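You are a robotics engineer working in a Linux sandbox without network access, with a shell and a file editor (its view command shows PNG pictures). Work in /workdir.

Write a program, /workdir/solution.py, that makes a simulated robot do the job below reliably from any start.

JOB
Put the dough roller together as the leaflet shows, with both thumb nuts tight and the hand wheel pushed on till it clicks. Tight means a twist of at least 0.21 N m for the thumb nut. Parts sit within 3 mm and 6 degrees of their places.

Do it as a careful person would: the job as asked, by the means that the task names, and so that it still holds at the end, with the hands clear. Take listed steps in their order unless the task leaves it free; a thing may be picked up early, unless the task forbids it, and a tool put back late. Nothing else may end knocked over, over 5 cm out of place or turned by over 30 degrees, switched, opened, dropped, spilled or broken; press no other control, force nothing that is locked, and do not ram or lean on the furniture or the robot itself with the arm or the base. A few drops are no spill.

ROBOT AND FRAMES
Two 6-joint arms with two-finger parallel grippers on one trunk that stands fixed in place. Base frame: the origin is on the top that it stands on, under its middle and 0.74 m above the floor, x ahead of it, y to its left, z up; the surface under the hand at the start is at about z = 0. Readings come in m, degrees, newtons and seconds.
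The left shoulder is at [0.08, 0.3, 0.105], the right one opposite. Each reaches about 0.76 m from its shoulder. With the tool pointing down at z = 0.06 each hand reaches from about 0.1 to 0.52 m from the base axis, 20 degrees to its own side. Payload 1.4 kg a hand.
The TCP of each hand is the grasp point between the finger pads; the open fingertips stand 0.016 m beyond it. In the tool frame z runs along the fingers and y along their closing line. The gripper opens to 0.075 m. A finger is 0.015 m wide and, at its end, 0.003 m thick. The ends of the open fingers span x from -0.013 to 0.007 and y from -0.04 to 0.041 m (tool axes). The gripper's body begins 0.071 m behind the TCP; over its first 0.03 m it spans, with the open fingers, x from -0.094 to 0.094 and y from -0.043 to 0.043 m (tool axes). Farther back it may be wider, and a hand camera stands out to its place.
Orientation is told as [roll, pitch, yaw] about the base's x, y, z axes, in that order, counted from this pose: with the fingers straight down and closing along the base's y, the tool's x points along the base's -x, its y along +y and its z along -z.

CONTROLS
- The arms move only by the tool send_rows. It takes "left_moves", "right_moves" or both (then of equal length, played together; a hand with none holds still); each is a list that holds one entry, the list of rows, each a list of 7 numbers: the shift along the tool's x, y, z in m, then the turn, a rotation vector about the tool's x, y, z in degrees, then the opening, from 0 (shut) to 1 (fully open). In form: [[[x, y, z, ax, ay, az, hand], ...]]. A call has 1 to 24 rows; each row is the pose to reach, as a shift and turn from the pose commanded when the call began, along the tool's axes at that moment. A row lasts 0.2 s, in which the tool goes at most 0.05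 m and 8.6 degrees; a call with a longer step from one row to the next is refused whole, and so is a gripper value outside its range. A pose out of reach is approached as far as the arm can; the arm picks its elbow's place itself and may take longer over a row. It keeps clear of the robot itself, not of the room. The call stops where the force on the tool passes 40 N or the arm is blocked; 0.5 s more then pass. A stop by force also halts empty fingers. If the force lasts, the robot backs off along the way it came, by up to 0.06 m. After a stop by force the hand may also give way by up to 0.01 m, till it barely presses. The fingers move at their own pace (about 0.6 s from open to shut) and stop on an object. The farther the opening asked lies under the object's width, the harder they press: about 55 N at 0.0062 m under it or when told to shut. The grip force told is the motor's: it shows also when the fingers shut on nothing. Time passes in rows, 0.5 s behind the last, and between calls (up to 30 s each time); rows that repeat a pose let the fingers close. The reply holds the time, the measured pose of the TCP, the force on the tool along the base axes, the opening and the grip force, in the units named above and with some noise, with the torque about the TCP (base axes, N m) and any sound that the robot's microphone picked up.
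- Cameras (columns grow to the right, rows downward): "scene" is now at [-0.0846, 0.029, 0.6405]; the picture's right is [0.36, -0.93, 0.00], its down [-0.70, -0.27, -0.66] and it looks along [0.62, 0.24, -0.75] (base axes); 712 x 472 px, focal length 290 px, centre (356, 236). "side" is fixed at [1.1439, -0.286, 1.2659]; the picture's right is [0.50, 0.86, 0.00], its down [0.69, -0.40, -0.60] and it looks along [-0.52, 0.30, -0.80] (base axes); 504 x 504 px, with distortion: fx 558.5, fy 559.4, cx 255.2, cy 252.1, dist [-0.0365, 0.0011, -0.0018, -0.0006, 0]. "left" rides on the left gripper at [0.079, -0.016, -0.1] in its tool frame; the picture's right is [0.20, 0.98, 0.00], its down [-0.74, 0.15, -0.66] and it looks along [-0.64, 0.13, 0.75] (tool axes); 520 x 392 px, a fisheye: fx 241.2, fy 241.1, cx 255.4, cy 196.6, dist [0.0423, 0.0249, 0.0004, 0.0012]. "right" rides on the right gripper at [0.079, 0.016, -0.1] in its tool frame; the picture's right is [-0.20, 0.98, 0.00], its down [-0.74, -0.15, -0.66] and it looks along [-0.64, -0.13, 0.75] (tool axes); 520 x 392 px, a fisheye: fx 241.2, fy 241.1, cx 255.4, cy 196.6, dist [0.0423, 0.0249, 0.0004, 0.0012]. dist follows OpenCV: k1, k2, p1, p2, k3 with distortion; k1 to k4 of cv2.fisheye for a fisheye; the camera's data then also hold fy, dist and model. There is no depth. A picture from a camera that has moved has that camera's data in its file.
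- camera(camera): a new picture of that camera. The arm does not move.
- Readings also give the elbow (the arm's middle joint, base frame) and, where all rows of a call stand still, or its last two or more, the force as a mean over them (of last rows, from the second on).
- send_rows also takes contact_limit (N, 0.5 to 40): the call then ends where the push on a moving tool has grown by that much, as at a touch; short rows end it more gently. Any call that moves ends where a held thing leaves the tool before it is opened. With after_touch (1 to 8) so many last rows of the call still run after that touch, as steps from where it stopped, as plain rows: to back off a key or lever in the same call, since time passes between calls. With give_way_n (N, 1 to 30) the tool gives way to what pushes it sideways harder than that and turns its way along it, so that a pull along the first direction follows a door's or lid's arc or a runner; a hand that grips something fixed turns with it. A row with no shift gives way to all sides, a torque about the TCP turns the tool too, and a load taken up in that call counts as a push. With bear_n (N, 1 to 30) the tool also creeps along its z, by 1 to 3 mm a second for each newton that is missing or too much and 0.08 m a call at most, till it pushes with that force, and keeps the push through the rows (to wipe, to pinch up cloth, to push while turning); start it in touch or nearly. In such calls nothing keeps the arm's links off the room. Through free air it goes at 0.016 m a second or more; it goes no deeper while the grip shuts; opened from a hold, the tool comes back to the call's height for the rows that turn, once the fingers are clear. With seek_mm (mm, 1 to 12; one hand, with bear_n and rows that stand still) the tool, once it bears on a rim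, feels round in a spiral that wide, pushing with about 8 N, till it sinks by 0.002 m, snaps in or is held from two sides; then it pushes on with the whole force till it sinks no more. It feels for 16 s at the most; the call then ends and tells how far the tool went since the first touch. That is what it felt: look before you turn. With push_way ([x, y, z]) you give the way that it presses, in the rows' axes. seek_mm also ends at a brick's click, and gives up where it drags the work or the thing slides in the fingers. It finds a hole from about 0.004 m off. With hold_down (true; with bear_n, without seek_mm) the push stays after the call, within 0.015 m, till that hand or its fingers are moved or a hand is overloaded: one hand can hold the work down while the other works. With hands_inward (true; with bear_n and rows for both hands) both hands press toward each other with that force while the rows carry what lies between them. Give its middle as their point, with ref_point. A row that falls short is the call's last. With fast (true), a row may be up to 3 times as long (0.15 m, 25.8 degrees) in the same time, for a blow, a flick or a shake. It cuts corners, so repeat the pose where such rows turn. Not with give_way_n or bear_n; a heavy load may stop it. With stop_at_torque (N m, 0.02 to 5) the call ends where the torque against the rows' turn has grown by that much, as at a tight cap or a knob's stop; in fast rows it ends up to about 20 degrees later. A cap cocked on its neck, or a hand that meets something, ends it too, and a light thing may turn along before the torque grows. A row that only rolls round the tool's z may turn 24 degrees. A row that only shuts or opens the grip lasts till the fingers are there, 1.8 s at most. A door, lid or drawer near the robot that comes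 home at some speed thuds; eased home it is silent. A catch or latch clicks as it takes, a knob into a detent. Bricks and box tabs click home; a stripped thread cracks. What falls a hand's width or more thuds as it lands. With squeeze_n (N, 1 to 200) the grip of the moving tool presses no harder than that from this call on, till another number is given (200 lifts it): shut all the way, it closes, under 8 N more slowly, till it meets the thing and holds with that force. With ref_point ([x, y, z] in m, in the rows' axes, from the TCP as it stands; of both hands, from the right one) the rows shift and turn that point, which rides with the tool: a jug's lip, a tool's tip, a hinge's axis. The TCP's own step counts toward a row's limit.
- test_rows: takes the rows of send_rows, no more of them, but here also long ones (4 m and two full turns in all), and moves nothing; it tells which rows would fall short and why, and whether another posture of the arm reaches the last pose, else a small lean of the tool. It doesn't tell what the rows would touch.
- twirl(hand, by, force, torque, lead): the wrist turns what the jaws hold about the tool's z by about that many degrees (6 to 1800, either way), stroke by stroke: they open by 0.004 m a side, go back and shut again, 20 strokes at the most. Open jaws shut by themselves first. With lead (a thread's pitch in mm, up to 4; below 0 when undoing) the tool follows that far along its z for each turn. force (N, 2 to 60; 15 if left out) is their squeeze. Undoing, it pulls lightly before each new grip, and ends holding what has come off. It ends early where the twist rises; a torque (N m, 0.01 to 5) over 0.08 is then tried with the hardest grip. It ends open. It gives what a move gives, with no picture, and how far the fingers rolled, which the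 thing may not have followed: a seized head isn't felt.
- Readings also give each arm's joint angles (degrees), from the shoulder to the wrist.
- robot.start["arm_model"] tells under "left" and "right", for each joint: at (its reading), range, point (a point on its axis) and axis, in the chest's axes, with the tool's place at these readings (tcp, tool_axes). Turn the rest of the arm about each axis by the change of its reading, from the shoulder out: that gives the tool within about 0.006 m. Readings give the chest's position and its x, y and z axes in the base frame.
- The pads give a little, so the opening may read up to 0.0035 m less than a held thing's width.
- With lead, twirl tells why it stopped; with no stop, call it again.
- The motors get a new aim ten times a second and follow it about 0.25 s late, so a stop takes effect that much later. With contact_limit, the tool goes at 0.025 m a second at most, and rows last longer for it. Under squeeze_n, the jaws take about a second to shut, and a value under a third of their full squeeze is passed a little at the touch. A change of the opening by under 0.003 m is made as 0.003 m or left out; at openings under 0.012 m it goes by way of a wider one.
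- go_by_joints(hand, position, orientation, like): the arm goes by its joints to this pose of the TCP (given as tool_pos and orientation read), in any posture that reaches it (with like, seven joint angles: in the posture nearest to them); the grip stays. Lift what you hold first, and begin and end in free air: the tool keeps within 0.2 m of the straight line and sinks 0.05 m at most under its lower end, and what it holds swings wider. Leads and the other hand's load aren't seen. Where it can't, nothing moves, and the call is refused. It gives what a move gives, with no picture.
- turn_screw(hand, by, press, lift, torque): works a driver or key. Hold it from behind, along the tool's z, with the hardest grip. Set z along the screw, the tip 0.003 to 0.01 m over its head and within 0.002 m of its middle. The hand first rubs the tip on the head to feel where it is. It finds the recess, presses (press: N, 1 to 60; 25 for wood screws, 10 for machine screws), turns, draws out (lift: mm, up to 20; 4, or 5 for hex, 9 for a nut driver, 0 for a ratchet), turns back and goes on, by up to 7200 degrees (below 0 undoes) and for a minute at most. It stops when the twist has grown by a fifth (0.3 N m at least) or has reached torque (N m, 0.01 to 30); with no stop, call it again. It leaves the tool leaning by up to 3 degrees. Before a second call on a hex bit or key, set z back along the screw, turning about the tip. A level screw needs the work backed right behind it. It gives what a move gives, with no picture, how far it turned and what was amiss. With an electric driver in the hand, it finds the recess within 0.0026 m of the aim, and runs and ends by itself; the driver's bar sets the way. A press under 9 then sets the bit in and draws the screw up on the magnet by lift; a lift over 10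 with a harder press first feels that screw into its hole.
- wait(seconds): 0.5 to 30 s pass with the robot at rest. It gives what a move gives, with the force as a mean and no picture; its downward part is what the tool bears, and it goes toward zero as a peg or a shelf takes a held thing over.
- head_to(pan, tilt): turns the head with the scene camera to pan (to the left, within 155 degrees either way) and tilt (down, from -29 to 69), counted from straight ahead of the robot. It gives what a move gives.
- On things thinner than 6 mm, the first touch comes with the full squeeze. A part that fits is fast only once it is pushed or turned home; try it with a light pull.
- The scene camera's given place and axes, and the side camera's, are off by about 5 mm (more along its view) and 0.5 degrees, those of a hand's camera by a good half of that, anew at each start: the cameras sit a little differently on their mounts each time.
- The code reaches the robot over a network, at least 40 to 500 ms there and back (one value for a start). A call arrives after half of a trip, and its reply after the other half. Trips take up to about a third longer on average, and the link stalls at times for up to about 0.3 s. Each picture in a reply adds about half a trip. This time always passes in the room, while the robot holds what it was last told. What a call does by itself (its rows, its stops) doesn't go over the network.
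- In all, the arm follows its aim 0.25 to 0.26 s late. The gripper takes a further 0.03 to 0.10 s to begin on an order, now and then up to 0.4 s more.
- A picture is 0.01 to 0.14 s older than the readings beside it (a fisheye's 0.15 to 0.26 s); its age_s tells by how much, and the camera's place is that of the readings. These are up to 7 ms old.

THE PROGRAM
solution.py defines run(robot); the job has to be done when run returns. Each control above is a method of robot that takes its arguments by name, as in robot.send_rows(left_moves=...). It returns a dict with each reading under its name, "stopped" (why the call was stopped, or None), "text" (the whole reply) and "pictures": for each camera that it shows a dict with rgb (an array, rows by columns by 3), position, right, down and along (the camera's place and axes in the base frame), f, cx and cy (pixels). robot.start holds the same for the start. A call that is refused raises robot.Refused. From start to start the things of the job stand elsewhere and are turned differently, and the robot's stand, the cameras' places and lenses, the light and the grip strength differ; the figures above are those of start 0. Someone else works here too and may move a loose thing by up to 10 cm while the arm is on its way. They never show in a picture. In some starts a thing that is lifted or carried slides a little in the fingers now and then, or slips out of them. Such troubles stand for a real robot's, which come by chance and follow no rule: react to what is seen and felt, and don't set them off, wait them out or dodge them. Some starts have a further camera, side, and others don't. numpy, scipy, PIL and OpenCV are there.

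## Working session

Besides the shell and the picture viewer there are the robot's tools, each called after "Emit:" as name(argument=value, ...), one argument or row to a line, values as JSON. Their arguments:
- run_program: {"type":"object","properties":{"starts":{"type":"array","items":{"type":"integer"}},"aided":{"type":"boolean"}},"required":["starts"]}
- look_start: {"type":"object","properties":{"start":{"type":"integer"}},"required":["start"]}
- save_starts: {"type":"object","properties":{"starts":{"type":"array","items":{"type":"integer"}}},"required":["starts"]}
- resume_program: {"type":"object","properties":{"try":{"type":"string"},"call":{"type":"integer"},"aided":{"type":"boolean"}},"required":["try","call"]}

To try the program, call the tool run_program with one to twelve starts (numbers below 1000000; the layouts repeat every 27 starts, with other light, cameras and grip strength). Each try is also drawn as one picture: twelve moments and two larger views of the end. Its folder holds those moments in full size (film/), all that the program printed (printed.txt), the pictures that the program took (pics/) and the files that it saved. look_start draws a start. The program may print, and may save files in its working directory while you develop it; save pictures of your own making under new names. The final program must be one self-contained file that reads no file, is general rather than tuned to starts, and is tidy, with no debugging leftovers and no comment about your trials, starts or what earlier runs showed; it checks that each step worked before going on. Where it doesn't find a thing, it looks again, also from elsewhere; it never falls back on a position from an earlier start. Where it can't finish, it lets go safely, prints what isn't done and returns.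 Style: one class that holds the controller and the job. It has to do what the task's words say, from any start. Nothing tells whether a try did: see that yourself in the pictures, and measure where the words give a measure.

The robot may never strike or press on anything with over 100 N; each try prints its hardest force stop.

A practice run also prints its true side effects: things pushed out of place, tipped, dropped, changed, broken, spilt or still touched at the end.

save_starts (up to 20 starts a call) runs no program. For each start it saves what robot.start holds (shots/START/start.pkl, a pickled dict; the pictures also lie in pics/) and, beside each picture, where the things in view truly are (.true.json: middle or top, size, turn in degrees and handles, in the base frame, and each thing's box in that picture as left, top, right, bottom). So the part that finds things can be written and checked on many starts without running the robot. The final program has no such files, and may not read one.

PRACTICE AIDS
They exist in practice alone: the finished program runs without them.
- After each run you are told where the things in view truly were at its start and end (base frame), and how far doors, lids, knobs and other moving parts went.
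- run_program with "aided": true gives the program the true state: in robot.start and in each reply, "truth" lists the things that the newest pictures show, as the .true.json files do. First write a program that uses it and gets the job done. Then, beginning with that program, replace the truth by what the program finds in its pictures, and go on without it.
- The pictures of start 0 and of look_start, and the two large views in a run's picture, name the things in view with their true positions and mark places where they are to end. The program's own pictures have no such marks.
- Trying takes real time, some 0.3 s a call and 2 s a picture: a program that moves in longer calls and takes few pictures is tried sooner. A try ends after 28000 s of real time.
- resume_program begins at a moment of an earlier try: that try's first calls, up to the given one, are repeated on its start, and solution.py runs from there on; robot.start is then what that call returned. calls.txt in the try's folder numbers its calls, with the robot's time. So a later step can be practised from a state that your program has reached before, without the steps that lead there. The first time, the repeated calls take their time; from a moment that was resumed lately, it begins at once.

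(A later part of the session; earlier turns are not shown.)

```bash
cd /workdir && cmp solution.py tmp/solution_055.py && ls runs/056_start208 && ls runs/056_start208/pics | wc -l && ls runs/056_start208/pics | grep scene.png | tr '\n' ' '; grep -v camera runs/056_start208/calls.txt | cut -c1-110 | tail -70
```

```text
calls.txt
film
film.png
pics
printed.txt
solution.py
250
000_scene.png 016_scene.png 019_scene.png 025_scene.png 416_scene.png 418_scene.png 422_scene.png 444_scene.png 446_scene.png 450_scene.png 481_scene.png 483_scene.png 487_scene.png 379 985.5 s send_rows
381 991.7 s send_rows
383 998.1 s send_rows
385 1005.1 s send_rows
387 1013.0 s send_rows
389 1022.2 s send_rows
390 1023.6 s send_rows
391 1027.3 s send_rows
392 1029.2 s head_to
394 1035.6 s head_to
396 1046.3 s send_rows
397 1051.5 s send_rows
398 1052.9 s head_to
400 1063.9 s send_rows
402 1076.6 s send_rows
403 1077.5 s send_rows
404 1082.9 s send_rows
405 1083.9 s send_rows
407 1096.1 s send_rows
408 1099.5 s send_rows
410 1110.0 s send_rows
411 1115.4 s send_rows
412 1116.8 s send_rows
414 1129.6 s send_rows
415 1131.2 s send_rows
416 1136.6 s send_rows
417 1138.4 s send_rows
419 1149.2 s send_rows
421 1160.2 s send_rows
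423 1167.0 s send_rows
425 1174.9 s send_rows
426 1179.2 s send_rows
427 1181.1 s head_to
429 1187.4 s head_to
431 1198.0 s send_rows
432 1203.4 s send_rows
433 1204.7 s head_to
435 1215.5 s send_rows
437 1228.8 s send_rows
438 1229.8 s send_rows
439 1235.2 s send_rows
440 1236.2 s send_rows
442 1248.3 s send_rows
443 1251.7 s send_rows
445 1261.8 s send_rows
446 1267.2 s send_rows
447 1268.6 s send_rows
449 1281.5 s send_rows
450 1283.1 s send_rows
451 1288.6 s send_rows
452 1292.2 s send_rows
454 1299.3 s send_rows
455 1303.1 s send_rows
456 1308.6 s send_rows
457 1311.3 s send_rows
459 1323.9 s send_rows
460 1327.1 s send_rows
461 1332.6 s send_rows
462 1334.0 s send_rows
464 1344.5 s send_rows
465 1348.0 s send_rows
467 1354.3 s send_rows
469 1364.1 s send_rows
470 1367.3 s send_rows
471 1372.8 s send_rows
472 1374.0 s send_rows
474 1384.1 s send_rows
475 1385.3 s send_rows
476 1387.9 s send_rows
477 1390.6 s send_rows
```

View /workdir/runs/056_start208/film.png

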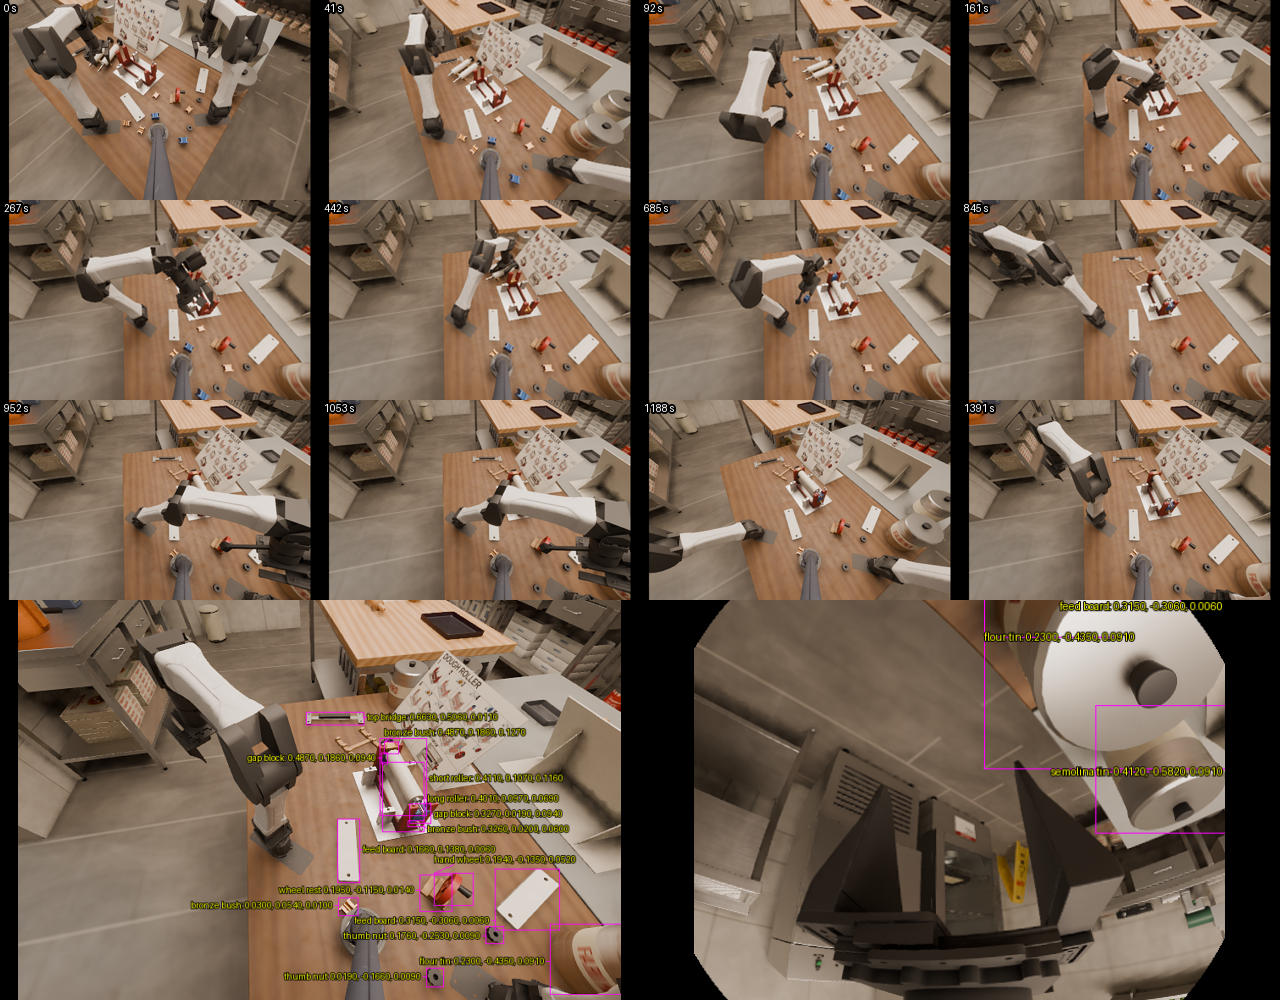

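```bash
cd /workdir && grep -n "mast" src/*.py; sed -n 1,178p src/g_job.py
```

```text
src/c_models.py:67:    "mast": shape_of([rod(2, 0, 0, 62, 0, 650)], 0.05),
src/h_work.py:330:                self.fixtures = [(SHAPES["frame"], self.frame), (SHAPES["mast"], np.eye(4))]
    # ------------------------------------------------------------ finding the parts

    def open_table(self, P, nearest=0.07):
        """Which places may hold a further loose part."""
        free = room_for(P[:, None] * [1, 1, 0] + 0.004 * Z, 0.0, self.obstacles()) > 0
        reach = np.min([norm((P - arm_base(arm.side))[:, :2], axis=1) for arm in self.arms], 0)
        for shape, T in self.fixtures:
            if shape is SHAPES["leaflet"]:
                free &= (apply(inv(T), P)[:, 0] < 0) | (np.abs(apply(inv(T), P)[:, 1]) > 0.212)
        return free & (reach > nearest) & (reach < 0.8)

    def free_places(self):
        return self.places[self.open_table(self.places, 0.18)]

    def forget(self, thing):
        self.things = [t for t in self.things if t is not thing]

    def lose(self, thing):
        """Forgets a part that may have fallen over."""
        self.forget(thing)
        self.upset.add(family_of(thing.kind))

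    def distrust(self, thing):
        """Forgets a part that doesn't seem to be where it was seen."""
        self.forget(thing)
        self.mistaken.append((thing.kind, apply(thing.pose, SHAPES[thing.kind].centre)))

    def missing(self, family):
        return sum(len(seats) for kind, seats in STEPS if kind in family) - sum(t.kind in family for t in self.things + self.fitted)

    def identify(self, view, kind, T):
        """Whether this kind or its look-alike stands at a pose, and which way round. The kind is None if the view doesn't tell."""
        family, across = family_of(kind), np.linspace(-1, 1, 21)[:, None, None]
        if len(family) == 1 or abs(T[2, 2]) < 0.7:
            return kind, T
        if family == ROLLERS:
            gear = 0.021 * (np.sin(across) * X + np.cos(across) * Z) + 0.1385 * Y
            ends = [read(view, T @ turn, gear) for turn in HALF_TURN]
            dark = [end.tints[BLACK] - end.colour[:, 0].mean() / 200 if end.seen else -0.3 for end in ends]
            if abs(dark[0] - dark[1]) < 0.15:
                return None, T
            T = T @ HALF_TURN[np.argmax(dark)]
            line = read(view, T, 0.013 * across * X + np.outer([-0.144, -0.148, -0.152], Y))
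        else:
            T = T if T[2, 2] > 0 else T @ FLIPS[kind]
            line = read(view, T, 0.0095 * across * X + np.outer([-0.004, 0, 0.004], Y) + 0.02 * Z)
        colour, close = line.colour / (line.colour[:, 0].mean() + 25), norm((T - view.pose)[:3, 3]) < 0.25 and family != ROLLERS
        striped = norm(np.ptp(colour, axis=0)) > 0.25 and norm(np.diff(colour, 2, axis=0), axis=1).max() > 0.08 * close
        wanted = [kind for kind in family if kind in ROLLERS and self.missing([kind]) > 0]
        return family[1 - striped] if line.seen else wanted[0] if len(wanted) == 1 else None, T

    def beside_frame(self, view):
        view = Record(**vars(view) | {"free": view.free.copy()})
        for solid in SHAPES["frame"].solids[1:]:
            hide(view, apply(inv(view.pose) @ self.frame, solid.mid + solid.half * CORNERS), 1)
        return view

    def sightings(self, view, family, centre, radius):
        """Where a view shows parts of a family: pose, quality, and whether the part has fallen over or onto something."""
        standing = spot(self.beside_frame(view), family[0], centre, radius, len(family) * 2 + 2, self.open_table)
        found = [(f.pose, f.quality, False) for f in standing if f.quality > 0.65 and f.colour > 0.5]
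        if family in self.upset:
            stands = [(SHAPES[STANDS[t.kind]], t.pose) for t in self.things if t.kind in STANDS and t.home is None and not t.fallen]
            fallen = spot_fallen(view, family[0], centre, radius, self.obstacles() + stands, (self.built, self.frame))
            found += [(f.pose, f.quality - 0.05, True) for f in fallen if f.quality > 0.7 and f.colour > 0.42]
            found.sort(key=lambda sighting: -sighting[1])
        return found

    def survey(self, view, centre=np.array([0.3, 0.1, 0]), radius=0.7):
        """Adds the loose parts that this view shows and that aren't known yet."""
        for family in FAMILIES:
            shape, unclear = SHAPES[family[0]], []
            for T, quality, fallen in self.sightings(view, family, centre, radius) if self.missing(family) > 0 else ():
                sight, middle = (view.pose - T)[:3, 3], apply(T, shape.centre)
                close = norm(sight) < 0.24 and unit(sight)[2] > 0.7
                plain = close or view.fisheye and quality > 0.77
                alike = [(SHAPES[t.kind], t.pose) for t in self.things + self.fitted if t.kind in family]
                core = middle + (0.35 if fallen or plain else 1) * (apply(T, shape.P[::10]) - middle)
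                taken = room_for(core, 0.0, (alike if fallen else self.obstacles()) + unclear) < 0.002
                mistakes = sum(kind in family and norm(place - middle) < 0.025 for kind, place in self.mistaken)
                if self.missing(family) <= 0 or taken or mistakes >= (3 if plain else 1):
                    continue
                kind, T = self.identify(view if fallen else self.beside_frame(view), family[0], T)
                if not kind and (family == ROLLERS or quality < 0.8):
                    unclear.append((shape, T))
                    continue
                kind, sure = kind or family[0], bool(kind) and (close or not fallen and kind not in BLOCKS)
                T = T if fallen else planar(*T[:2, 3], yaw_of(T)) @ RESTS[kind]
                self.things = [t for t in self.things if t.kind != kind or kind not in ROLLERS]
                self.things.append(Record(kind=kind, pose=T, fallen=fallen, home=None, sure=sure))

    def find_leaflet(self, view):
        if all(shape is not SHAPES["leaflet"] for shape, _ in self.fixtures):
            for found in spot(view, "leaflet", apply(self.frame, [0.15, 0.15, 0]), 0.15, 4):
                T = inv(self.frame) @ found.pose
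                if found.quality > 0.63 and abs(yaw_of(T)) < 0.25 and T[0, 3] > 0.1:
                    self.fixtures.append((SHAPES["leaflet"], found.pose))
                    return

    def find_tins(self, view):
        for T in spot_tins(view, np.arange(0.15, 0.85, 0.008), np.arange(-0.75, -0.1, 0.008)):
            if all(shape is not SHAPES["tin"] or norm((T - known)[:3, 3]) > 0.05 for shape, known in self.fixtures):
                self.fixtures.append((SHAPES["tin"], T))

    def search(self, kinds):
        """Looks about, with the head and then with the hands, till all loose parts of these kinds are known."""
        left, right = self.arms
        for pan, heading in ((-35, 145), (15, 145), (35, -80)):
            if self.missing(kinds) > 0:
                self.travel(right, rad([-130, 20, 62, 80, 0, 0]))
                self.travel(left, rad([heading, 45, 25, 80, 0, 0]))
                view = self.scene_view(self.look_round(pan, 55))
                self.find_leaflet(view)
                self.find_tins(view)
                self.survey(view)
        for arm, heading in ((left, -40), (right, 20), (left, 45), (right, 65), (left, -85), (left, 0), (left, 85), (right, -10)):
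            if self.missing(kinds) > 0:
                self.travel(arm, self.parked(arm, heading * arm.side))
                self.survey(self.look(arm))

    def overviews(self, arm, P, floor, random):
        """Random postures that keep the hand above a height, and how well each shows each of these points."""
        q = rad(random.uniform([-35, -30, 30, 20, -45, -110], [35, 50, 130, 84, 45, 110], (1200, 6)))
        q[:, 0] = np.clip(q[:, 0] + np.arctan2(*(P.mean(0) - arm_base(arm.side))[1::-1]), -2, 2)
        q = q[self.room(arm, q, FULL_OPENING, floor=-1) > MARGIN]
        q = q[self.tool(arm, q)[:, 2, 3] > floor]
        tools = self.tool(arm, q)
        far = norm((tools @ arm.mount)[:, None, :3, 3] - P, axis=-1)
        return q, ramp(np.transpose([self.outlook(arm, tools, point, None) for point in P]), 0, 0.8) * ramp(far, 0.6, 0.2)

    def hunt(self, thing):
        """Looks from above for a part that is no longer where it was, each time at what has been seen least."""
        random, centre = np.random.default_rng(len(self.mistaken)), thing.pose[:3, 3] * [1, 1, 0]
        P = centre + random.normal(size=(50, 3)) * np.outer(np.linspace(0.01, 0.1, 50), X + Y)
        P, unseen = P + np.outer(relief(P, self.obstacles()) + 0.012, Z), np.ones(len(P))
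        floor = 0.225 if norm(centre - self.frame[:3, 3]) < 0.25 else 0.11
        ways = [(arm, q, seen) for arm in self.arms for q, seen in zip(*self.overviews(arm, P, floor, random))]
        family, views = family_of(thing.kind), []
        while ways and len(views) < 5 and self.missing(family) > 0:
            arm, q, seen = max(ways, key=lambda way: way[2] @ unseen)
            ways = [way for way in ways if way[0] is not arm or norm(way[1] - q) > 0.6]
            unseen, arm.opening = unseen * (1 - 0.9 * seen), FULL_OPENING
            self.travel(arm, q)
            views.append(self.look(arm))
            self.sight_frame(arm, views[-1])
            self.survey(views[-1], centre, 0.25)
        if self.missing(family) > 0 and family not in self.upset:
            self.upset.add(family)
            for view in views:
                self.survey(view, centre, 0.25)

    def confirm(self, arm, thing):
        """Finds a loose part anew with a hand's camera; it may have been moved, or mistaken."""
        view, shape, level = self.look(arm), SHAPES[thing.kind], np.kron(np.eye(2), thing.pose[:3, :3].T)
        tilt = 0.04 / shape.extent.max()
        doubt = level @ variance(7, 7, 1, tilt, tilt, 5) @ level.T + thing.fallen * leeway(shape)
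        if thing.fallen:
            self.sight_frame(arm, view)
        seen = self.sight(arm, view, shape, thing.pose, doubt, 0.65 if thing.kind in BLOCKS else 0.58)
        doubtful = thing.fallen and not thing.sure
        if seen is None or doubtful and agreement(view, shape, inv(view.pose) @ seen[None], 0.002, True)[0] < 0.25:
            self.distrust(thing)
            return False
        thing.pose = seen
        if not thing.sure:
            kind, T = self.identify(view, thing.kind, seen)
            if kind:
                thing.kind, thing.pose, thing.sure = kind, T, True
        return True

    # ------------------------------------------------------------ planning

    def ease(self, arm, tools):
        """How well each tool pose suits the arm: 0 at best, less where it has failed, -inf if it can't be reached."""
        q = self.posture(arm, tools)
        slack = np.minimum(q - LOW, HIGH - q).min(-1)
        return np.where(slack > rad(2), -1.5 * ramp(slack, rad(11), rad(2)) ** 2 - 3 * likeness(tools, arm.failed), -np.inf)
```

```bash
cd /workdir && cat src/d_vision.py
```

```text
# ---------------------------------------------------------------- pictures

def ramp(value, zero, one):
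    return np.clip((value - zero) / (one - zero), 0, 1)


def view_of(picture):
    """A picture made ready for fitting: its lens, its colours, and where it is usable."""
    rgb = picture["rgb"].astype(np.float32)
    axes = np.array([picture["right"], picture["down"], picture["along"]], float).T
    view = Record(pose=pose(rot(rotvec(axes)), picture["position"]), fisheye=picture.get("model") == "fisheye",
                  focal=np.array([picture["f"], picture.get("fy", picture["f"])]),
                  centre=np.array([picture["cx"], picture["cy"]]), dist=picture.get("dist"), rgb=picture["rgb"],
                  sees=lambda P: P[:, 2] > 0.02)
    view.colour = cv2.GaussianBlur(rgb @ np.float32([[1 / 3, 1.2, 0.5], [1 / 3, -1.2, 0.5], [1 / 3, 0, -1]]), (0, 0), 0.6)
    view.free = np.zeros(rgb.shape[:2], np.uint8)
    view.free[2:-2, 2:-2] = 1
    if view.fisheye:
        view.free[norm(np.indices(rgb.shape[:2]).T - view.centre[::-1], axis=-1).T > 285] = 0
    view.whole = view.free.copy()
    return view


def tints_of(view, halo=None):
    """For each tint, how much each pixel looks like it rather than like the wooden table.

    Brass is yellow or shines; with a halo, a shine counts only within so many pixels round something yellow."""
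    rgb, usable = view.rgb.astype(np.float32), view.free > 0
    r, g, b = np.moveaxis(np.log(cv2.GaussianBlur(rgb, (0, 0), 0.8) + 25), -1, 0)
    light, red, yellow = (r + g + b) / 3, 1.6 * (r - g), 1.2 * ((r + g) / 2 - b)
    grey = usable & (np.abs(red) < 0.22) & (np.abs(yellow) < 0.25) & (light > 4.0)
    if grey.sum() > 500:
        red, yellow = red - np.percentile(red[grey], 20), yellow - np.percentile(yellow[grey], 15)
    wood = np.float32(usable & (light > 4.3) & (red > 0.15) & (red < 0.75)
                      & (yellow > 0.17) & (yellow < 1.6 * red) & (yellow > 0.8 * red))
    wide = [cv2.GaussianBlur(cv2.resize(wood * a, None, fx=0.25, fy=0.25, interpolation=cv2.INTER_AREA), (0, 0), 5)
            + 0.01 * np.median(a[wood > 0] if wood.any() else a) for a in (light, red, yellow, 1 + 0 * light)]
    table = [cv2.resize(a / wide[3], rgb.shape[1::-1]) for a in wide[:3]]
    light, hue = light - table[0], (red + yellow) / np.maximum(table[1] + table[2], 0.3)
    tints = np.zeros((6,) + rgb.shape[:2], np.float32)
    tints[WHITE] = ramp(hue, 0.65, 0.35) * ramp(yellow, -0.25, -0.15) * ramp(light, -0.2, 0.1)
    tints[RED] = ramp(red - table[1], 0.1, 0.35) * ramp(red - yellow, 0.05, 0.2)
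    tints[BLUE] = ramp(yellow, -0.05, -0.2)
    tints[BLACK] = ramp(hue + 0.5 * np.minimum(light + 0.2, 0), 0.7, 0.4) * ramp(yellow, -0.25, -0.1) * ramp(light, 0.15, -0.15)
    gold, shine = ramp(yellow - table[2], 0.12, 0.3), ramp(light, 0.08, 0.22) * ramp(hue + light, 0.55, 0.8)
    if halo:
        near = cv2.dilate(cv2.erode(gold * ramp(yellow - red, -0.05, 0.1), np.ones((2, 2))), np.ones((halo, halo)))
        gold, shine = gold * near, shine * near
    tints[BRASS] = np.maximum(gold, shine) * ramp(hue, 0.15, 0.35) * ramp(red - yellow, 0.3, 0.15)
    return tints


def project(view, P):
    """Pixels of points in the camera's frame."""
    if not view.fisheye:
        return P[..., :2] / np.maximum(P[..., 2:], 1e-3) * view.focal + view.centre
    off = np.hypot(P[..., 0], P[..., 1]) + 1e-12
    angle = np.minimum(np.arctan2(off, P[..., 2]), 1.4)
    bent = angle * np.polyval([*view.dist[::-1], 1], angle * angle)
    return P[..., :2] * (bent / off)[..., None] * view.focal + view.centre


def sample(image, pixels):
    flat = pixels.astype(np.float32).reshape(1, -1, 2)
    parts = [cv2.remap(image, flat[:, k:k + 30000], None, cv2.INTER_LINEAR) for k in range(0, flat.shape[1], 30000)]
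    return np.hstack(parts).reshape(pixels.shape[:-1] + image.shape[2:])


def read(view, T, P):
    """The colours along a band of points on a thing at T (base frame), its mean tints, and whether all of it is seen."""
    pixels = project(view, apply(inv(view.pose) @ T, P))
    return Record(colour=sample(view.colour, pixels).mean(1), tints=[sample(t, pixels).mean() for t in view.tints],
                  seen=sample(view.free, pixels).min() > 0)


def finger_lines(side, width):
    return (FINGERS + np.array([[Y], [-Y]]) * width / 2) * [1, side, 1]


def hide(view, P, border=2):
    """Marks the picture as unusable within the hull of these points (camera frame)."""
    hull = cv2.convexHull(np.int32(np.clip(project(view, P), -5000, 5000).round()))
    cv2.fillPoly(view.free, [hull], 0)
    cv2.polylines(view.free, [hull], True, 0, 2 * border)


def hide_hand(view, side, width, mount):
    share = np.linspace(0, 1, 5)[:, None, None]
    body = np.array([[8, -62, -68], [8, 0, -68], [8, 62, -68], [8, 62, -110], [8, -62, -110]]) / 1e3
    roots = [line[0] + np.array([[6, 0, 0], [-90, 0, 0], [6, -line[0, 1] * 1e3, 0], [-90, -line[0, 1] * 1e3, 0]]) / 1e3
             for line in finger_lines(side, width)]
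    for corners in (*finger_lines(side, width), body, *roots):
        hide(view, apply(inv(mount), (corners * share + np.roll(corners, 1, 0) * (1 - share)).reshape(-1, 3)))


def hide_balls(view, balls):
    """Marks the picture as unusable behind these balls (base frame)."""
    P = apply(inv(view.pose), balls[:, :3])
    for pixel, depth, radius in zip(project(view, P), P[:, 2], balls[:, 3]):
        if depth > 0.1 and norm(pixel) < 3000:
            cv2.circle(view.free, tuple(map(int, pixel)), int(1.15 * view.focal[0] * radius / depth + 4), 0, -1)


def past_fingers(P, eye, width):
    """Which points (tool frame) the hand's camera sees beside or before the fingers."""
    seen = P[:, 2] > -0.06
    for axis, level in ((0, 0.007), (1, width / 2), (1, -width / 2)):
        share = (level - eye[axis]) / (P[:, axis] - eye[axis] + 1e-12)
        x, y, z = (eye + share[:, None] * (P - eye)).T * 1e3
        thick = np.interp(-z, [-15, 12, 50], [3, 8, 24])
        inside = (z < 16) & (x < 7.5) & (x > np.interp(-z, [-16, 2, 33, 68], [-6, -22, -48, -82]))
        inside &= (np.abs(y) > 500 * width - 0.8) & (np.abs(y) < 500 * width + thick + 1)
        seen &= ~(inside & (share > 0) & (share < 1.004))
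    return seen


def finger_edges(side, width):
    """Points on the fingers' outlines: place, tangent and weight, as edges_in gives them."""
    P, tangent = [], []
    for line, (k, count) in product(finger_lines(side, width), ((0, 5), (1, 20), (2, 10), (4, 14), (5, 10))):
        P.append(line[k] + np.linspace(0.1, 0.9, count)[:, None] * (line[k + 1] - line[k]))
        tangent.append(np.tile(0.002 * unit(line[k + 1] - line[k]), (count, 1)))
    return np.vstack(P), np.vstack(tangent), np.ones(sum(map(len, P)))


def find_mount(view, side, width):
    """Where the hand's camera sits in the tool frame, from the fingers that it sees."""
    nominal = inv(np.diag([1, side, 1, 1]) @ MOUNT @ np.diag([side, 1, 1, 1]))
    edges = P, tangent, _ = finger_edges(side, width)
    pixels = project(view, apply(nominal, P))
    normals = unit(project(view, apply(nominal, P + 0.01 * tangent)) - pixels)[:, ::-1] * [1, -1]
    middles = pixels.reshape(2, -1, 2).mean(1).repeat(len(P) // 2, 0)
    normals *= np.sign(((pixels - middles) * normals).sum(1))[:, None]
    shifts = np.array(list(product(np.arange(-0.012, 0.0121, 0.0015), repeat=3)))
    pixels = project(view, apply(nominal, P + shifts[:, None]))
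    light = np.log(cv2.GaussianBlur(view.colour[..., 0], (0, 0), 1.0) + 15)
    contrast = np.clip(sample(light, pixels + 2 * normals) - sample(light, pixels - 2 * normals), -0.3, 0.3).mean(1)
    found = align(view, edges, nominal @ shift(shifts[contrast.argmax()]), nominal, variance(3, 3, 3, 0.2, 0.2, 0.2), (3, 2, 2, 1.5))
    return inv(found.pose)


def edges_in(view, shape, T, others=()):
    """The visible edge points of a shape at pose T; `others` are (shape, pose) that may hide them. Camera frame."""
    index, P, _ = seen_edges(shape, inv(T)[:3, 3])
    rays = apply(T, P)
    keep = np.flatnonzero((sample(view.free, project(view, rays)) > 0) & view.sees(rays)) if len(P) else index
    for other, where in others:
        back = inv(where)
        keep = keep[ray_hits(other, back[:3, 3], rays[keep] @ back[:3, :3].T).min(1) > 0.997]
    return P[keep], (shape.tangent * shape.step)[index[keep]], shape.weight[index[keep]]


def match(view, pixels, normals, reach):
    """The offset along each normal to the likeliest edge in the picture, and how clear that edge is."""
    step = 0.5 if reach < 4 else 1.0
    across = np.arange(-reach - 1.5 * step - 0.5, reach + 1.5 * step + 0.51, step)
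    along = np.multiply.outer([-1.0, 0, 1], normals[:, ::-1] * [1, -1]).swapaxes(0, 1)
    strip = sample(view.colour, pixels[:, None, None] + across[:, None, None] * normals[:, None, None] + along[:, None]).mean(2)
    k = round(1 / step)
    slope = norm(strip[:, k:] - strip[:, :-k], axis=-1) / (strip[..., 0].mean(1, keepdims=True) + 25)
    across = (across[k:] + across[:-k]) / 2
    peak = (slope[:, 1:-1] >= slope[:, 2:]) & (slope[:, 1:-1] > slope[:, :-2])
    best = (peak * np.sqrt(np.minimum(slope[:, 1:-1], 0.2)) * np.exp(-(across[1:-1] / reach) ** 2)).argmax(1) + 1
    rows = np.arange(len(best))
    a, b, c = (slope[rows, best + k] for k in (-1, 0, 1))
    offset = across[best] + step * np.clip(0.5 * (a - c) / (a - 2 * b + c - 1e-9), -0.5, 0.5)
    return offset, ramp(b, 0.015, 0.075) * peak[rows, best - 1] * (sample(view.free, pixels + offset[:, None] * normals) > 0)


def align(view, edges, T, prior, spread, reaches, slack=0.0):
    """Moves pose T till the edge points lie on the picture's edges. `spread` is the prior's covariance.

    A seventh unknown lets the outline swell by a fraction of a pixel, as blur makes it do."""
    P, tangent, weight = edges
    if len(P) < 8:
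        return Record(pose=T, quality=0.0, support=0.0, information=np.zeros((6, 6)))
    stiffness = np.eye(7) / 0.2 ** 2
    stiffness[:6, :6] = np.linalg.inv(spread)
    for reach in reaches:
        Q = apply(T, P)
        pixels = project(view, Q)
        run = (project(view, Q + 0.01 * tangent @ T[:3, :3].T) - pixels) * 100
        normals = unit(run)[:, ::-1] * [1, -1]
        loose = np.hypot(1, slack * view.focal[0] / norm(Q, axis=1, keepdims=True))
        offset, clear = match(view, pixels, normals * loose, reach)
        share = weight * np.minimum(1, norm(run, axis=1) / 2)
        slope = np.stack([((project(view, Q + 1e-5 * e) - pixels) * normals).sum(1) * 1e5 for e in T[:3, :3].T], 1) / loose
        swell = (slope * (P - P.mean(0))).sum(1)
        J = np.column_stack([slope, np.cross(P, slope), unit(swell) * np.sqrt(len(P))])
        back, d = np.r_[gap(np.eye(4), inv(T) @ prior), 0], np.zeros(7)
        for scale in (0.6, 0.6, 0.25, 0.25, 0.25):
            trust = share * clear / (1 + ((offset - J @ d) / max(0.5, reach * scale)) ** 2) ** 2
            H = (J.T * trust) @ J
            d = np.linalg.solve(H + stiffness, J.T @ (trust * offset) + stiffness @ back)
        T = T @ twist(d[:6])
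    support = (share * clear * (np.abs(offset - J @ d) < 0.8)).sum()
    return Record(pose=T, quality=support / share.sum(), support=support,
                  information=H[:6, :6] - np.outer(H[6, :6], H[6, :6]) / (H[6, 6] + stiffness[6, 6]))


def fit(view, shape, T, spread, others=(), prior=None, wide=False):
    prior = T if prior is None else prior
    for reaches in [(14, 10, 7)] * wide + [(4, 3, 3), (2, 2, 1.5)]:
        found = align(view, edges_in(view, shape, T, others), T, prior, spread, reaches, shape.slack)
        T = found.pose
    return found


def showing_through(view, shape, T, assembly):
    """How well those edges of the assembly (its shape and pose) show that a thing at T (camera frame) would hide."""
    where = inv(view.pose) @ assembly[1]
    edges, core = edges_in(view, assembly[0], where), Record(**vars(shape) | {"half": shape.half - 0.0025})
    hidden = ray_hits(core, inv(T)[:3, 3], apply(where, edges[0]) @ T[:3, :3]).min(1) < 0.98
    found = align(view, [rows[hidden] for rows in edges], where, where, variance(0.2, 0.2, 0.2, 0.05, 0.05, 0.05), [1.5])
    return found.quality * ramp(found.support, 0, 15)


def agreement(view, shape, poses, depth, shades=False):
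    """For each pose (camera frame), how well the shape's tints end at its outline, or at least their shades change."""
    eyes = inv(poses)[:, :3, 3] - shape.centre
    _, first, group = np.unique(np.round(np.column_stack([4 * unit(eyes), 2 * np.log2(norm(eyes, axis=1))])),
                                axis=0, return_index=True, return_inverse=True)
    marks = np.float32([outline(shape, eye + shape.centre) for eye in eyes[first]])[group]
    pixels = np.array([project(view, apply(np.float32(poses), marks[..., :3] + way * depth * marks[..., 3:6])) for way in (-1, 1)])
    row, column = (np.int32(np.clip(pixels[..., 1 - k] + 0.5, 0, view.free.shape[k] - 1)) for k in (0, 1))
    (inner, outer), usable = view.tints[marks[..., 6].astype(int), row, column], view.free[row, column].all(0)
    if shades:
        outer = outer * ramp(np.ptp(np.log(view.colour[row, column, 0] + 25), axis=0), 0.15, 0.04)
    return ((inner - outer) * usable).sum(1) / np.maximum(usable.sum(1), 0.6 * usable.shape[1])


def climb(view, shape, poses, spread, rounds=5, count=300, shades=False):
    """A random search round these poses (camera frame), narrowing as it goes. Gives the best and its score."""
    random, root = np.random.default_rng(0), np.linalg.cholesky(spread + 1e-14 * np.eye(6))
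    pixel = norm(apply(poses[0], shape.centre)) / view.focal[0]
    reach = np.sqrt(np.diag(spread)[:3].max() + np.diag(spread)[3:].max() * shape.extent.max() ** 2 / 2)
    for k in range(rounds):
        steps = random.normal(size=(count, 6)) @ root.T * 0.55 ** k
        poses = np.concatenate([poses, poses[np.arange(count) % len(poses)] @ pose(rot(steps[:, 3:]), steps[:, :3])])
        score = agreement(view, shape, poses, float(np.clip(reach * 0.55 ** k / 2, 1.5 * pixel, 0.008)), shades)
        poses = poses[np.argsort(-score)[:8]]
    return poses[0], score.max()


def seek(view, shape, expected, spread, others=()):
    """Fits a shape that is about where it is expected, from the more starting points the worse it fits.

    An unlikely pose loses some of its quality."""
    random, root, best = np.random.default_rng(0), np.linalg.cholesky(spread), Record(quality=-1)
    for k in range(11):
        if k == 1:
            start = climb(view, shape, expected[None], 4 * spread)[0]
        else:
            start = expected if k < 3 else best.pose @ twist(1.5 * root @ random.normal(size=6))
        found = fit(view, shape, start, spread, others, expected, wide=k > 1)
        d = gap(np.eye(4), inv(expected) @ found.pose)
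        found.quality -= 0.2 - 8 / (40 + d @ np.linalg.solve(spread, d))
        best = max(best, found, key=lambda f: f.quality)
        if best.quality > shape.good_fit - 0.015 * k:
            break
    return best


def variance(*sigma):
    """A pose's covariance from its spread: three lengths in mm, three angles in degrees."""
    return np.diag(np.r_[np.array(sigma[:3]) / 1e3, rad(sigma[3:])] ** 2)


def leeway(shape):
    """How far off the pose of a fallen thing may be."""
    about = adjoint(shift(shape.centre))
    return about @ variance(4, 4, 4, *np.minimum(0.3 / shape.extent[[1, 0, 1]], 12)) @ about.T


def tinted(view, P, tint, hidden=0):
    """How much the picture has a tint at these points (base frame)."""
    pixels = project(view, apply(inv(view.pose), P))
    return np.where(sample(view.free, pixels) > 0, sample(view.tints[tint], pixels), hidden)


def spot(view, kind, centre, radius, count, allowed=None):
    """Looks for things of a kind that stand on the table round `centre`. Gives fits in the base frame, best first."""
    shape, rest, eye = SHAPES[kind], RESTS[kind], inv(view.pose)
    size = norm(shape.extent[:2])
    step = float(np.clip(size / 6, 0.005, 0.012))
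    grid = np.array(list(product(np.arange(-radius, radius + step, step), repeat=2))) + centre[:2]
    grid = np.column_stack([grid, 0 * grid[:, 0] + apply(rest, shape.main.mid)[2]])
    grid = grid[(tinted(view, grid, shape.main.tint, size > 0.15) > 0.3) | (kind in ("leaflet", "frame"))]
    grid = grid[allowed(grid)] if allowed and len(grid) else grid
    if not len(grid):
        return []
    period = PERIODS.get(kind, 2 * np.pi)
    yaws = np.arange(-period / 2, period / 2, min(1.6 * step / size, 0.5))
    pick = np.random.default_rng(0).permutation(len(grid) * len(yaws))[:30000]
    spots = np.column_stack([grid[pick // len(yaws), :2], yaws[pick % len(yaws)]])
    poses = eye @ planar(*spots.T) @ rest
    score = np.concatenate([agreement(view, shape, poses[k:k + 3000], min(0.8 * step, 0.008)) for k in range(0, len(poses), 3000)])
    turn = np.degrees(yaws[1] - yaws[0]) if len(yaws) > 1 else 0.1
    level, found = np.kron(np.eye(2), rest[:3, :3].T), []
    rough = level @ variance(*[step * 1e3] * 2, 1.5, 0, 0, turn) @ level.T
    while len(found) < count and score.max() > 0.15:
        close = norm(spots[:, :2] - spots[score.argmax(), :2], axis=1) < max(0.03, 0.35 * size)
        tries, left = [], np.where(close, score, -1)
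        while len(tries) < 3 and left.max() > 0.65 * score.max():
            best = left.argmax()
            T, colour = climb(view, shape, poses[best:best + 1], rough, 4, 150)
            tries.append(fit(view, shape, T, level @ variance(5, 5, 2, 0.5, 0.5, 8) @ level.T))
            tries[-1].colour = colour
            left[np.abs(wrap(spots[:, 2] - spots[best, 2], period)) < 0.6] = -1
        found.append(max(tries, key=lambda f: f.quality + 2 * f.colour))
        found[-1].pose = view.pose @ found[-1].pose
        score[close] = -1
    return sorted(found, key=lambda f: -f.quality - f.colour)


def relief(P, obstacles):
    """How high the obstacles stand at these places on the table."""
    heights = np.zeros(len(P))
    for z in np.arange(0.003, 0.17, 0.003):
        heights[room_for(P[:, None] + z * Z, 0.0, obstacles, 0.002) < 0.001] = z
    return heights


def tumbled(view, kind, centre, radius, obstacles, count=150000):
    """Random poses in which a thing rests on the table or on the obstacles where the picture has its tint, and how steadily."""
    shape, random, steps = SHAPES[kind], np.random.default_rng(0), np.arange(-radius, radius, 0.004)
    grid = np.array(list(product(steps + centre[0], steps + centre[1], [0])))
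    ground = np.float32(relief(grid, obstacles)).reshape(len(steps), -1)
    heights = np.linspace(ground, cv2.dilate(ground, np.ones([int(shape.extent.max() / 0.002)] * 2)), 5) + 0.012
    likely = tinted(view, grid + heights.reshape(5, -1, 1) * Z, shape.main.tint).max(0) > 0.3
    weight = (likely + 1e-9) / (1 + (2 * norm((grid - centre)[:, :2], axis=1) / radius) ** 2) ** 2
    lean = random.normal(size=(count, 3)) * np.minimum(0.02 / shape.extent[[1, 0, 2]], 0.5) * random.integers(2, size=(count, 3))
    R = rot(np.outer(random.uniform(0, 2 * np.pi, count), Z)) @ rot(lean) @ random.choice(LIES[kind][:, :3, :3], count)
    places, P = random.choice(grid, count, p=weight / weight.sum()), shape.P[::len(shape.P) // 40] - shape.centre
    P, within = np.float32([P, np.clip(P, 0.004 - shape.extent, shape.extent - 0.004)])[:, None] @ np.float32(R).swapaxes(1, 2)
    sunk = sample(ground, (within + (places - grid[0])[:, None])[..., 1::-1] / 0.004) - P[..., 2]
    propped = np.min([np.where(P @ way > 0, sunk, -1).max(1) for way in turned(Z, range(0, 360, 60))[:, :3, 0]], 0)
    return pose(R, places + np.outer(sunk.max(1), Z) - R @ shape.centre), ramp(sunk.max(1) - propped, 0.02, 0.003)


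def spot_fallen(view, kind, centre, radius, obstacles, assembly):
    """Looks for things of a kind that may lie anyhow. Gives fits in the base frame, best first."""
    view = Record(**vars(view) | {"tints": tints_of(view, 21)})
    shape, eye, shades, found = SHAPES[kind], inv(view.pose), kind not in BLOCKS, []
    poses, steady = tumbled(view, kind, centre, radius, obstacles)
    inside = tinted(view, apply(poses, shape.main.mid + 0.7 * shape.main.half * CORNERS), shape.main.tint, 0.5).mean(1)
    few = np.argsort(-inside - 0.25 * steady)[:30000]
    poses, flat = eye @ poses[few], np.abs(poses[few, 2, :3]) > 0.999
    score = np.concatenate([agreement(view, shape, part, 0.004, shades) for part in np.split(poses, 10)]) * (0.7 + 0.3 * steady[few])
    middles, screens = apply(poses, shape.centre[None])[:, 0], [(other, eye @ T) for other, T in obstacles]
    spread = leeway(shape)

    def fitted(T, way=fit):
        """A fit, which counts for less if little of it is seen, if it sticks in something, or if it hides nothing."""
        found = way(view, shape, T, spread, screens)
        found.colour = agreement(view, shape, found.pose[None], 0.002, shades)[0]
        if found.quality > 0.55:
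            P = apply(view.pose @ found.pose, shape.P[::3])
            share = len(edges_in(view, shape, found.pose, screens)[0]) / len(seen_edges(shape, inv(found.pose)[:3, 3])[0])
            found.quality *= (ramp(share, -0.4, 0.7) * ramp(min(room_for(P, 0.0, obstacles), P[:, 2].min() / 2), -0.02, -0.003)
                              * ramp(showing_through(view, shape, found.pose, assembly), 1.5, 0.3))
        found.merit = found.quality + found.colour / 2
        return found

    while len(found) < 6 and score.max() > 0.2:
        close = norm(np.cross(middles, unit(middles[score.argmax()])), axis=1) < 0.03
        tries, left = [], np.where(close & (score > 0.55 * score.max()), score, 0)
        for group in [*flat.T] * 2 + [True] * 7:
            best = np.argmax(left * group)
            if left[best]:
                tries += [fitted(poses[best]), fitted(climb(view, shape, poses[[best]], spread, 4, 150, shades)[0])]
                alike = (np.abs((poses[:, :3, :3] * poses[best, :3, :3]).sum(1)) > 1 - 2 * spread[5, 5]).all(1)
                left[alike & (norm(middles - middles[best], axis=1) < 0.012)] = 0
        T = max(tries, key=lambda f: f.merit).pose
        found.append(max(fitted(T), fitted(T, seek), fitted(T @ FLIPS[kind]), key=lambda f: f.merit))
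        found[-1].pose = view.pose @ found[-1].pose
        score[close] = -1
    return sorted(found, key=lambda f: -f.merit)


def spot_tins(view, xs, ys):
    """Looks for tins by their edges alone, since they mirror the table's colour. Gives poses in the base frame."""
    shape, eye = SHAPES["tin"], view.pose[:3, 3]
    x, y = np.array(list(product(xs, ys))).T
    poses = inv(view.pose) @ planar(x, y, np.arctan2(y - eye[1], x - eye[0]))
    _, P, out = seen_edges(shape, inv(poses)[:, :3, 3].mean(0))
    inner, outer = (project(view, apply(poses, P + way * 0.005 * out)) for way in (-1, 1))
    a, b = sample(view.colour, inner), sample(view.colour, outer)
    contrast = np.minimum(norm(a - b, axis=-1) / (a[..., 0] + b[..., 0] + 50), 0.1)
    score, found = (contrast * sample(view.free, inner) * sample(view.free, outer)).mean(1), []
    for _ in range(3):
        close = np.hypot(x - x[score.argmax()], y - y[score.argmax()]) < 0.1
        fits = [fit(view, shape, T, variance(10, 10, 2, 0.3, 0.3, 0.1)) for T in poses[np.argsort(-score * close)[:4]]]
        found.append(max(fits, key=lambda f: f.quality * f.support))
        score[close] = 0
    return [view.pose @ f.pose for f in found if f.quality > 0.42 and f.support > 70]
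```

Emit:
save_starts(
  starts=[208],
)

```text
shots/208: start.pkl, 
```

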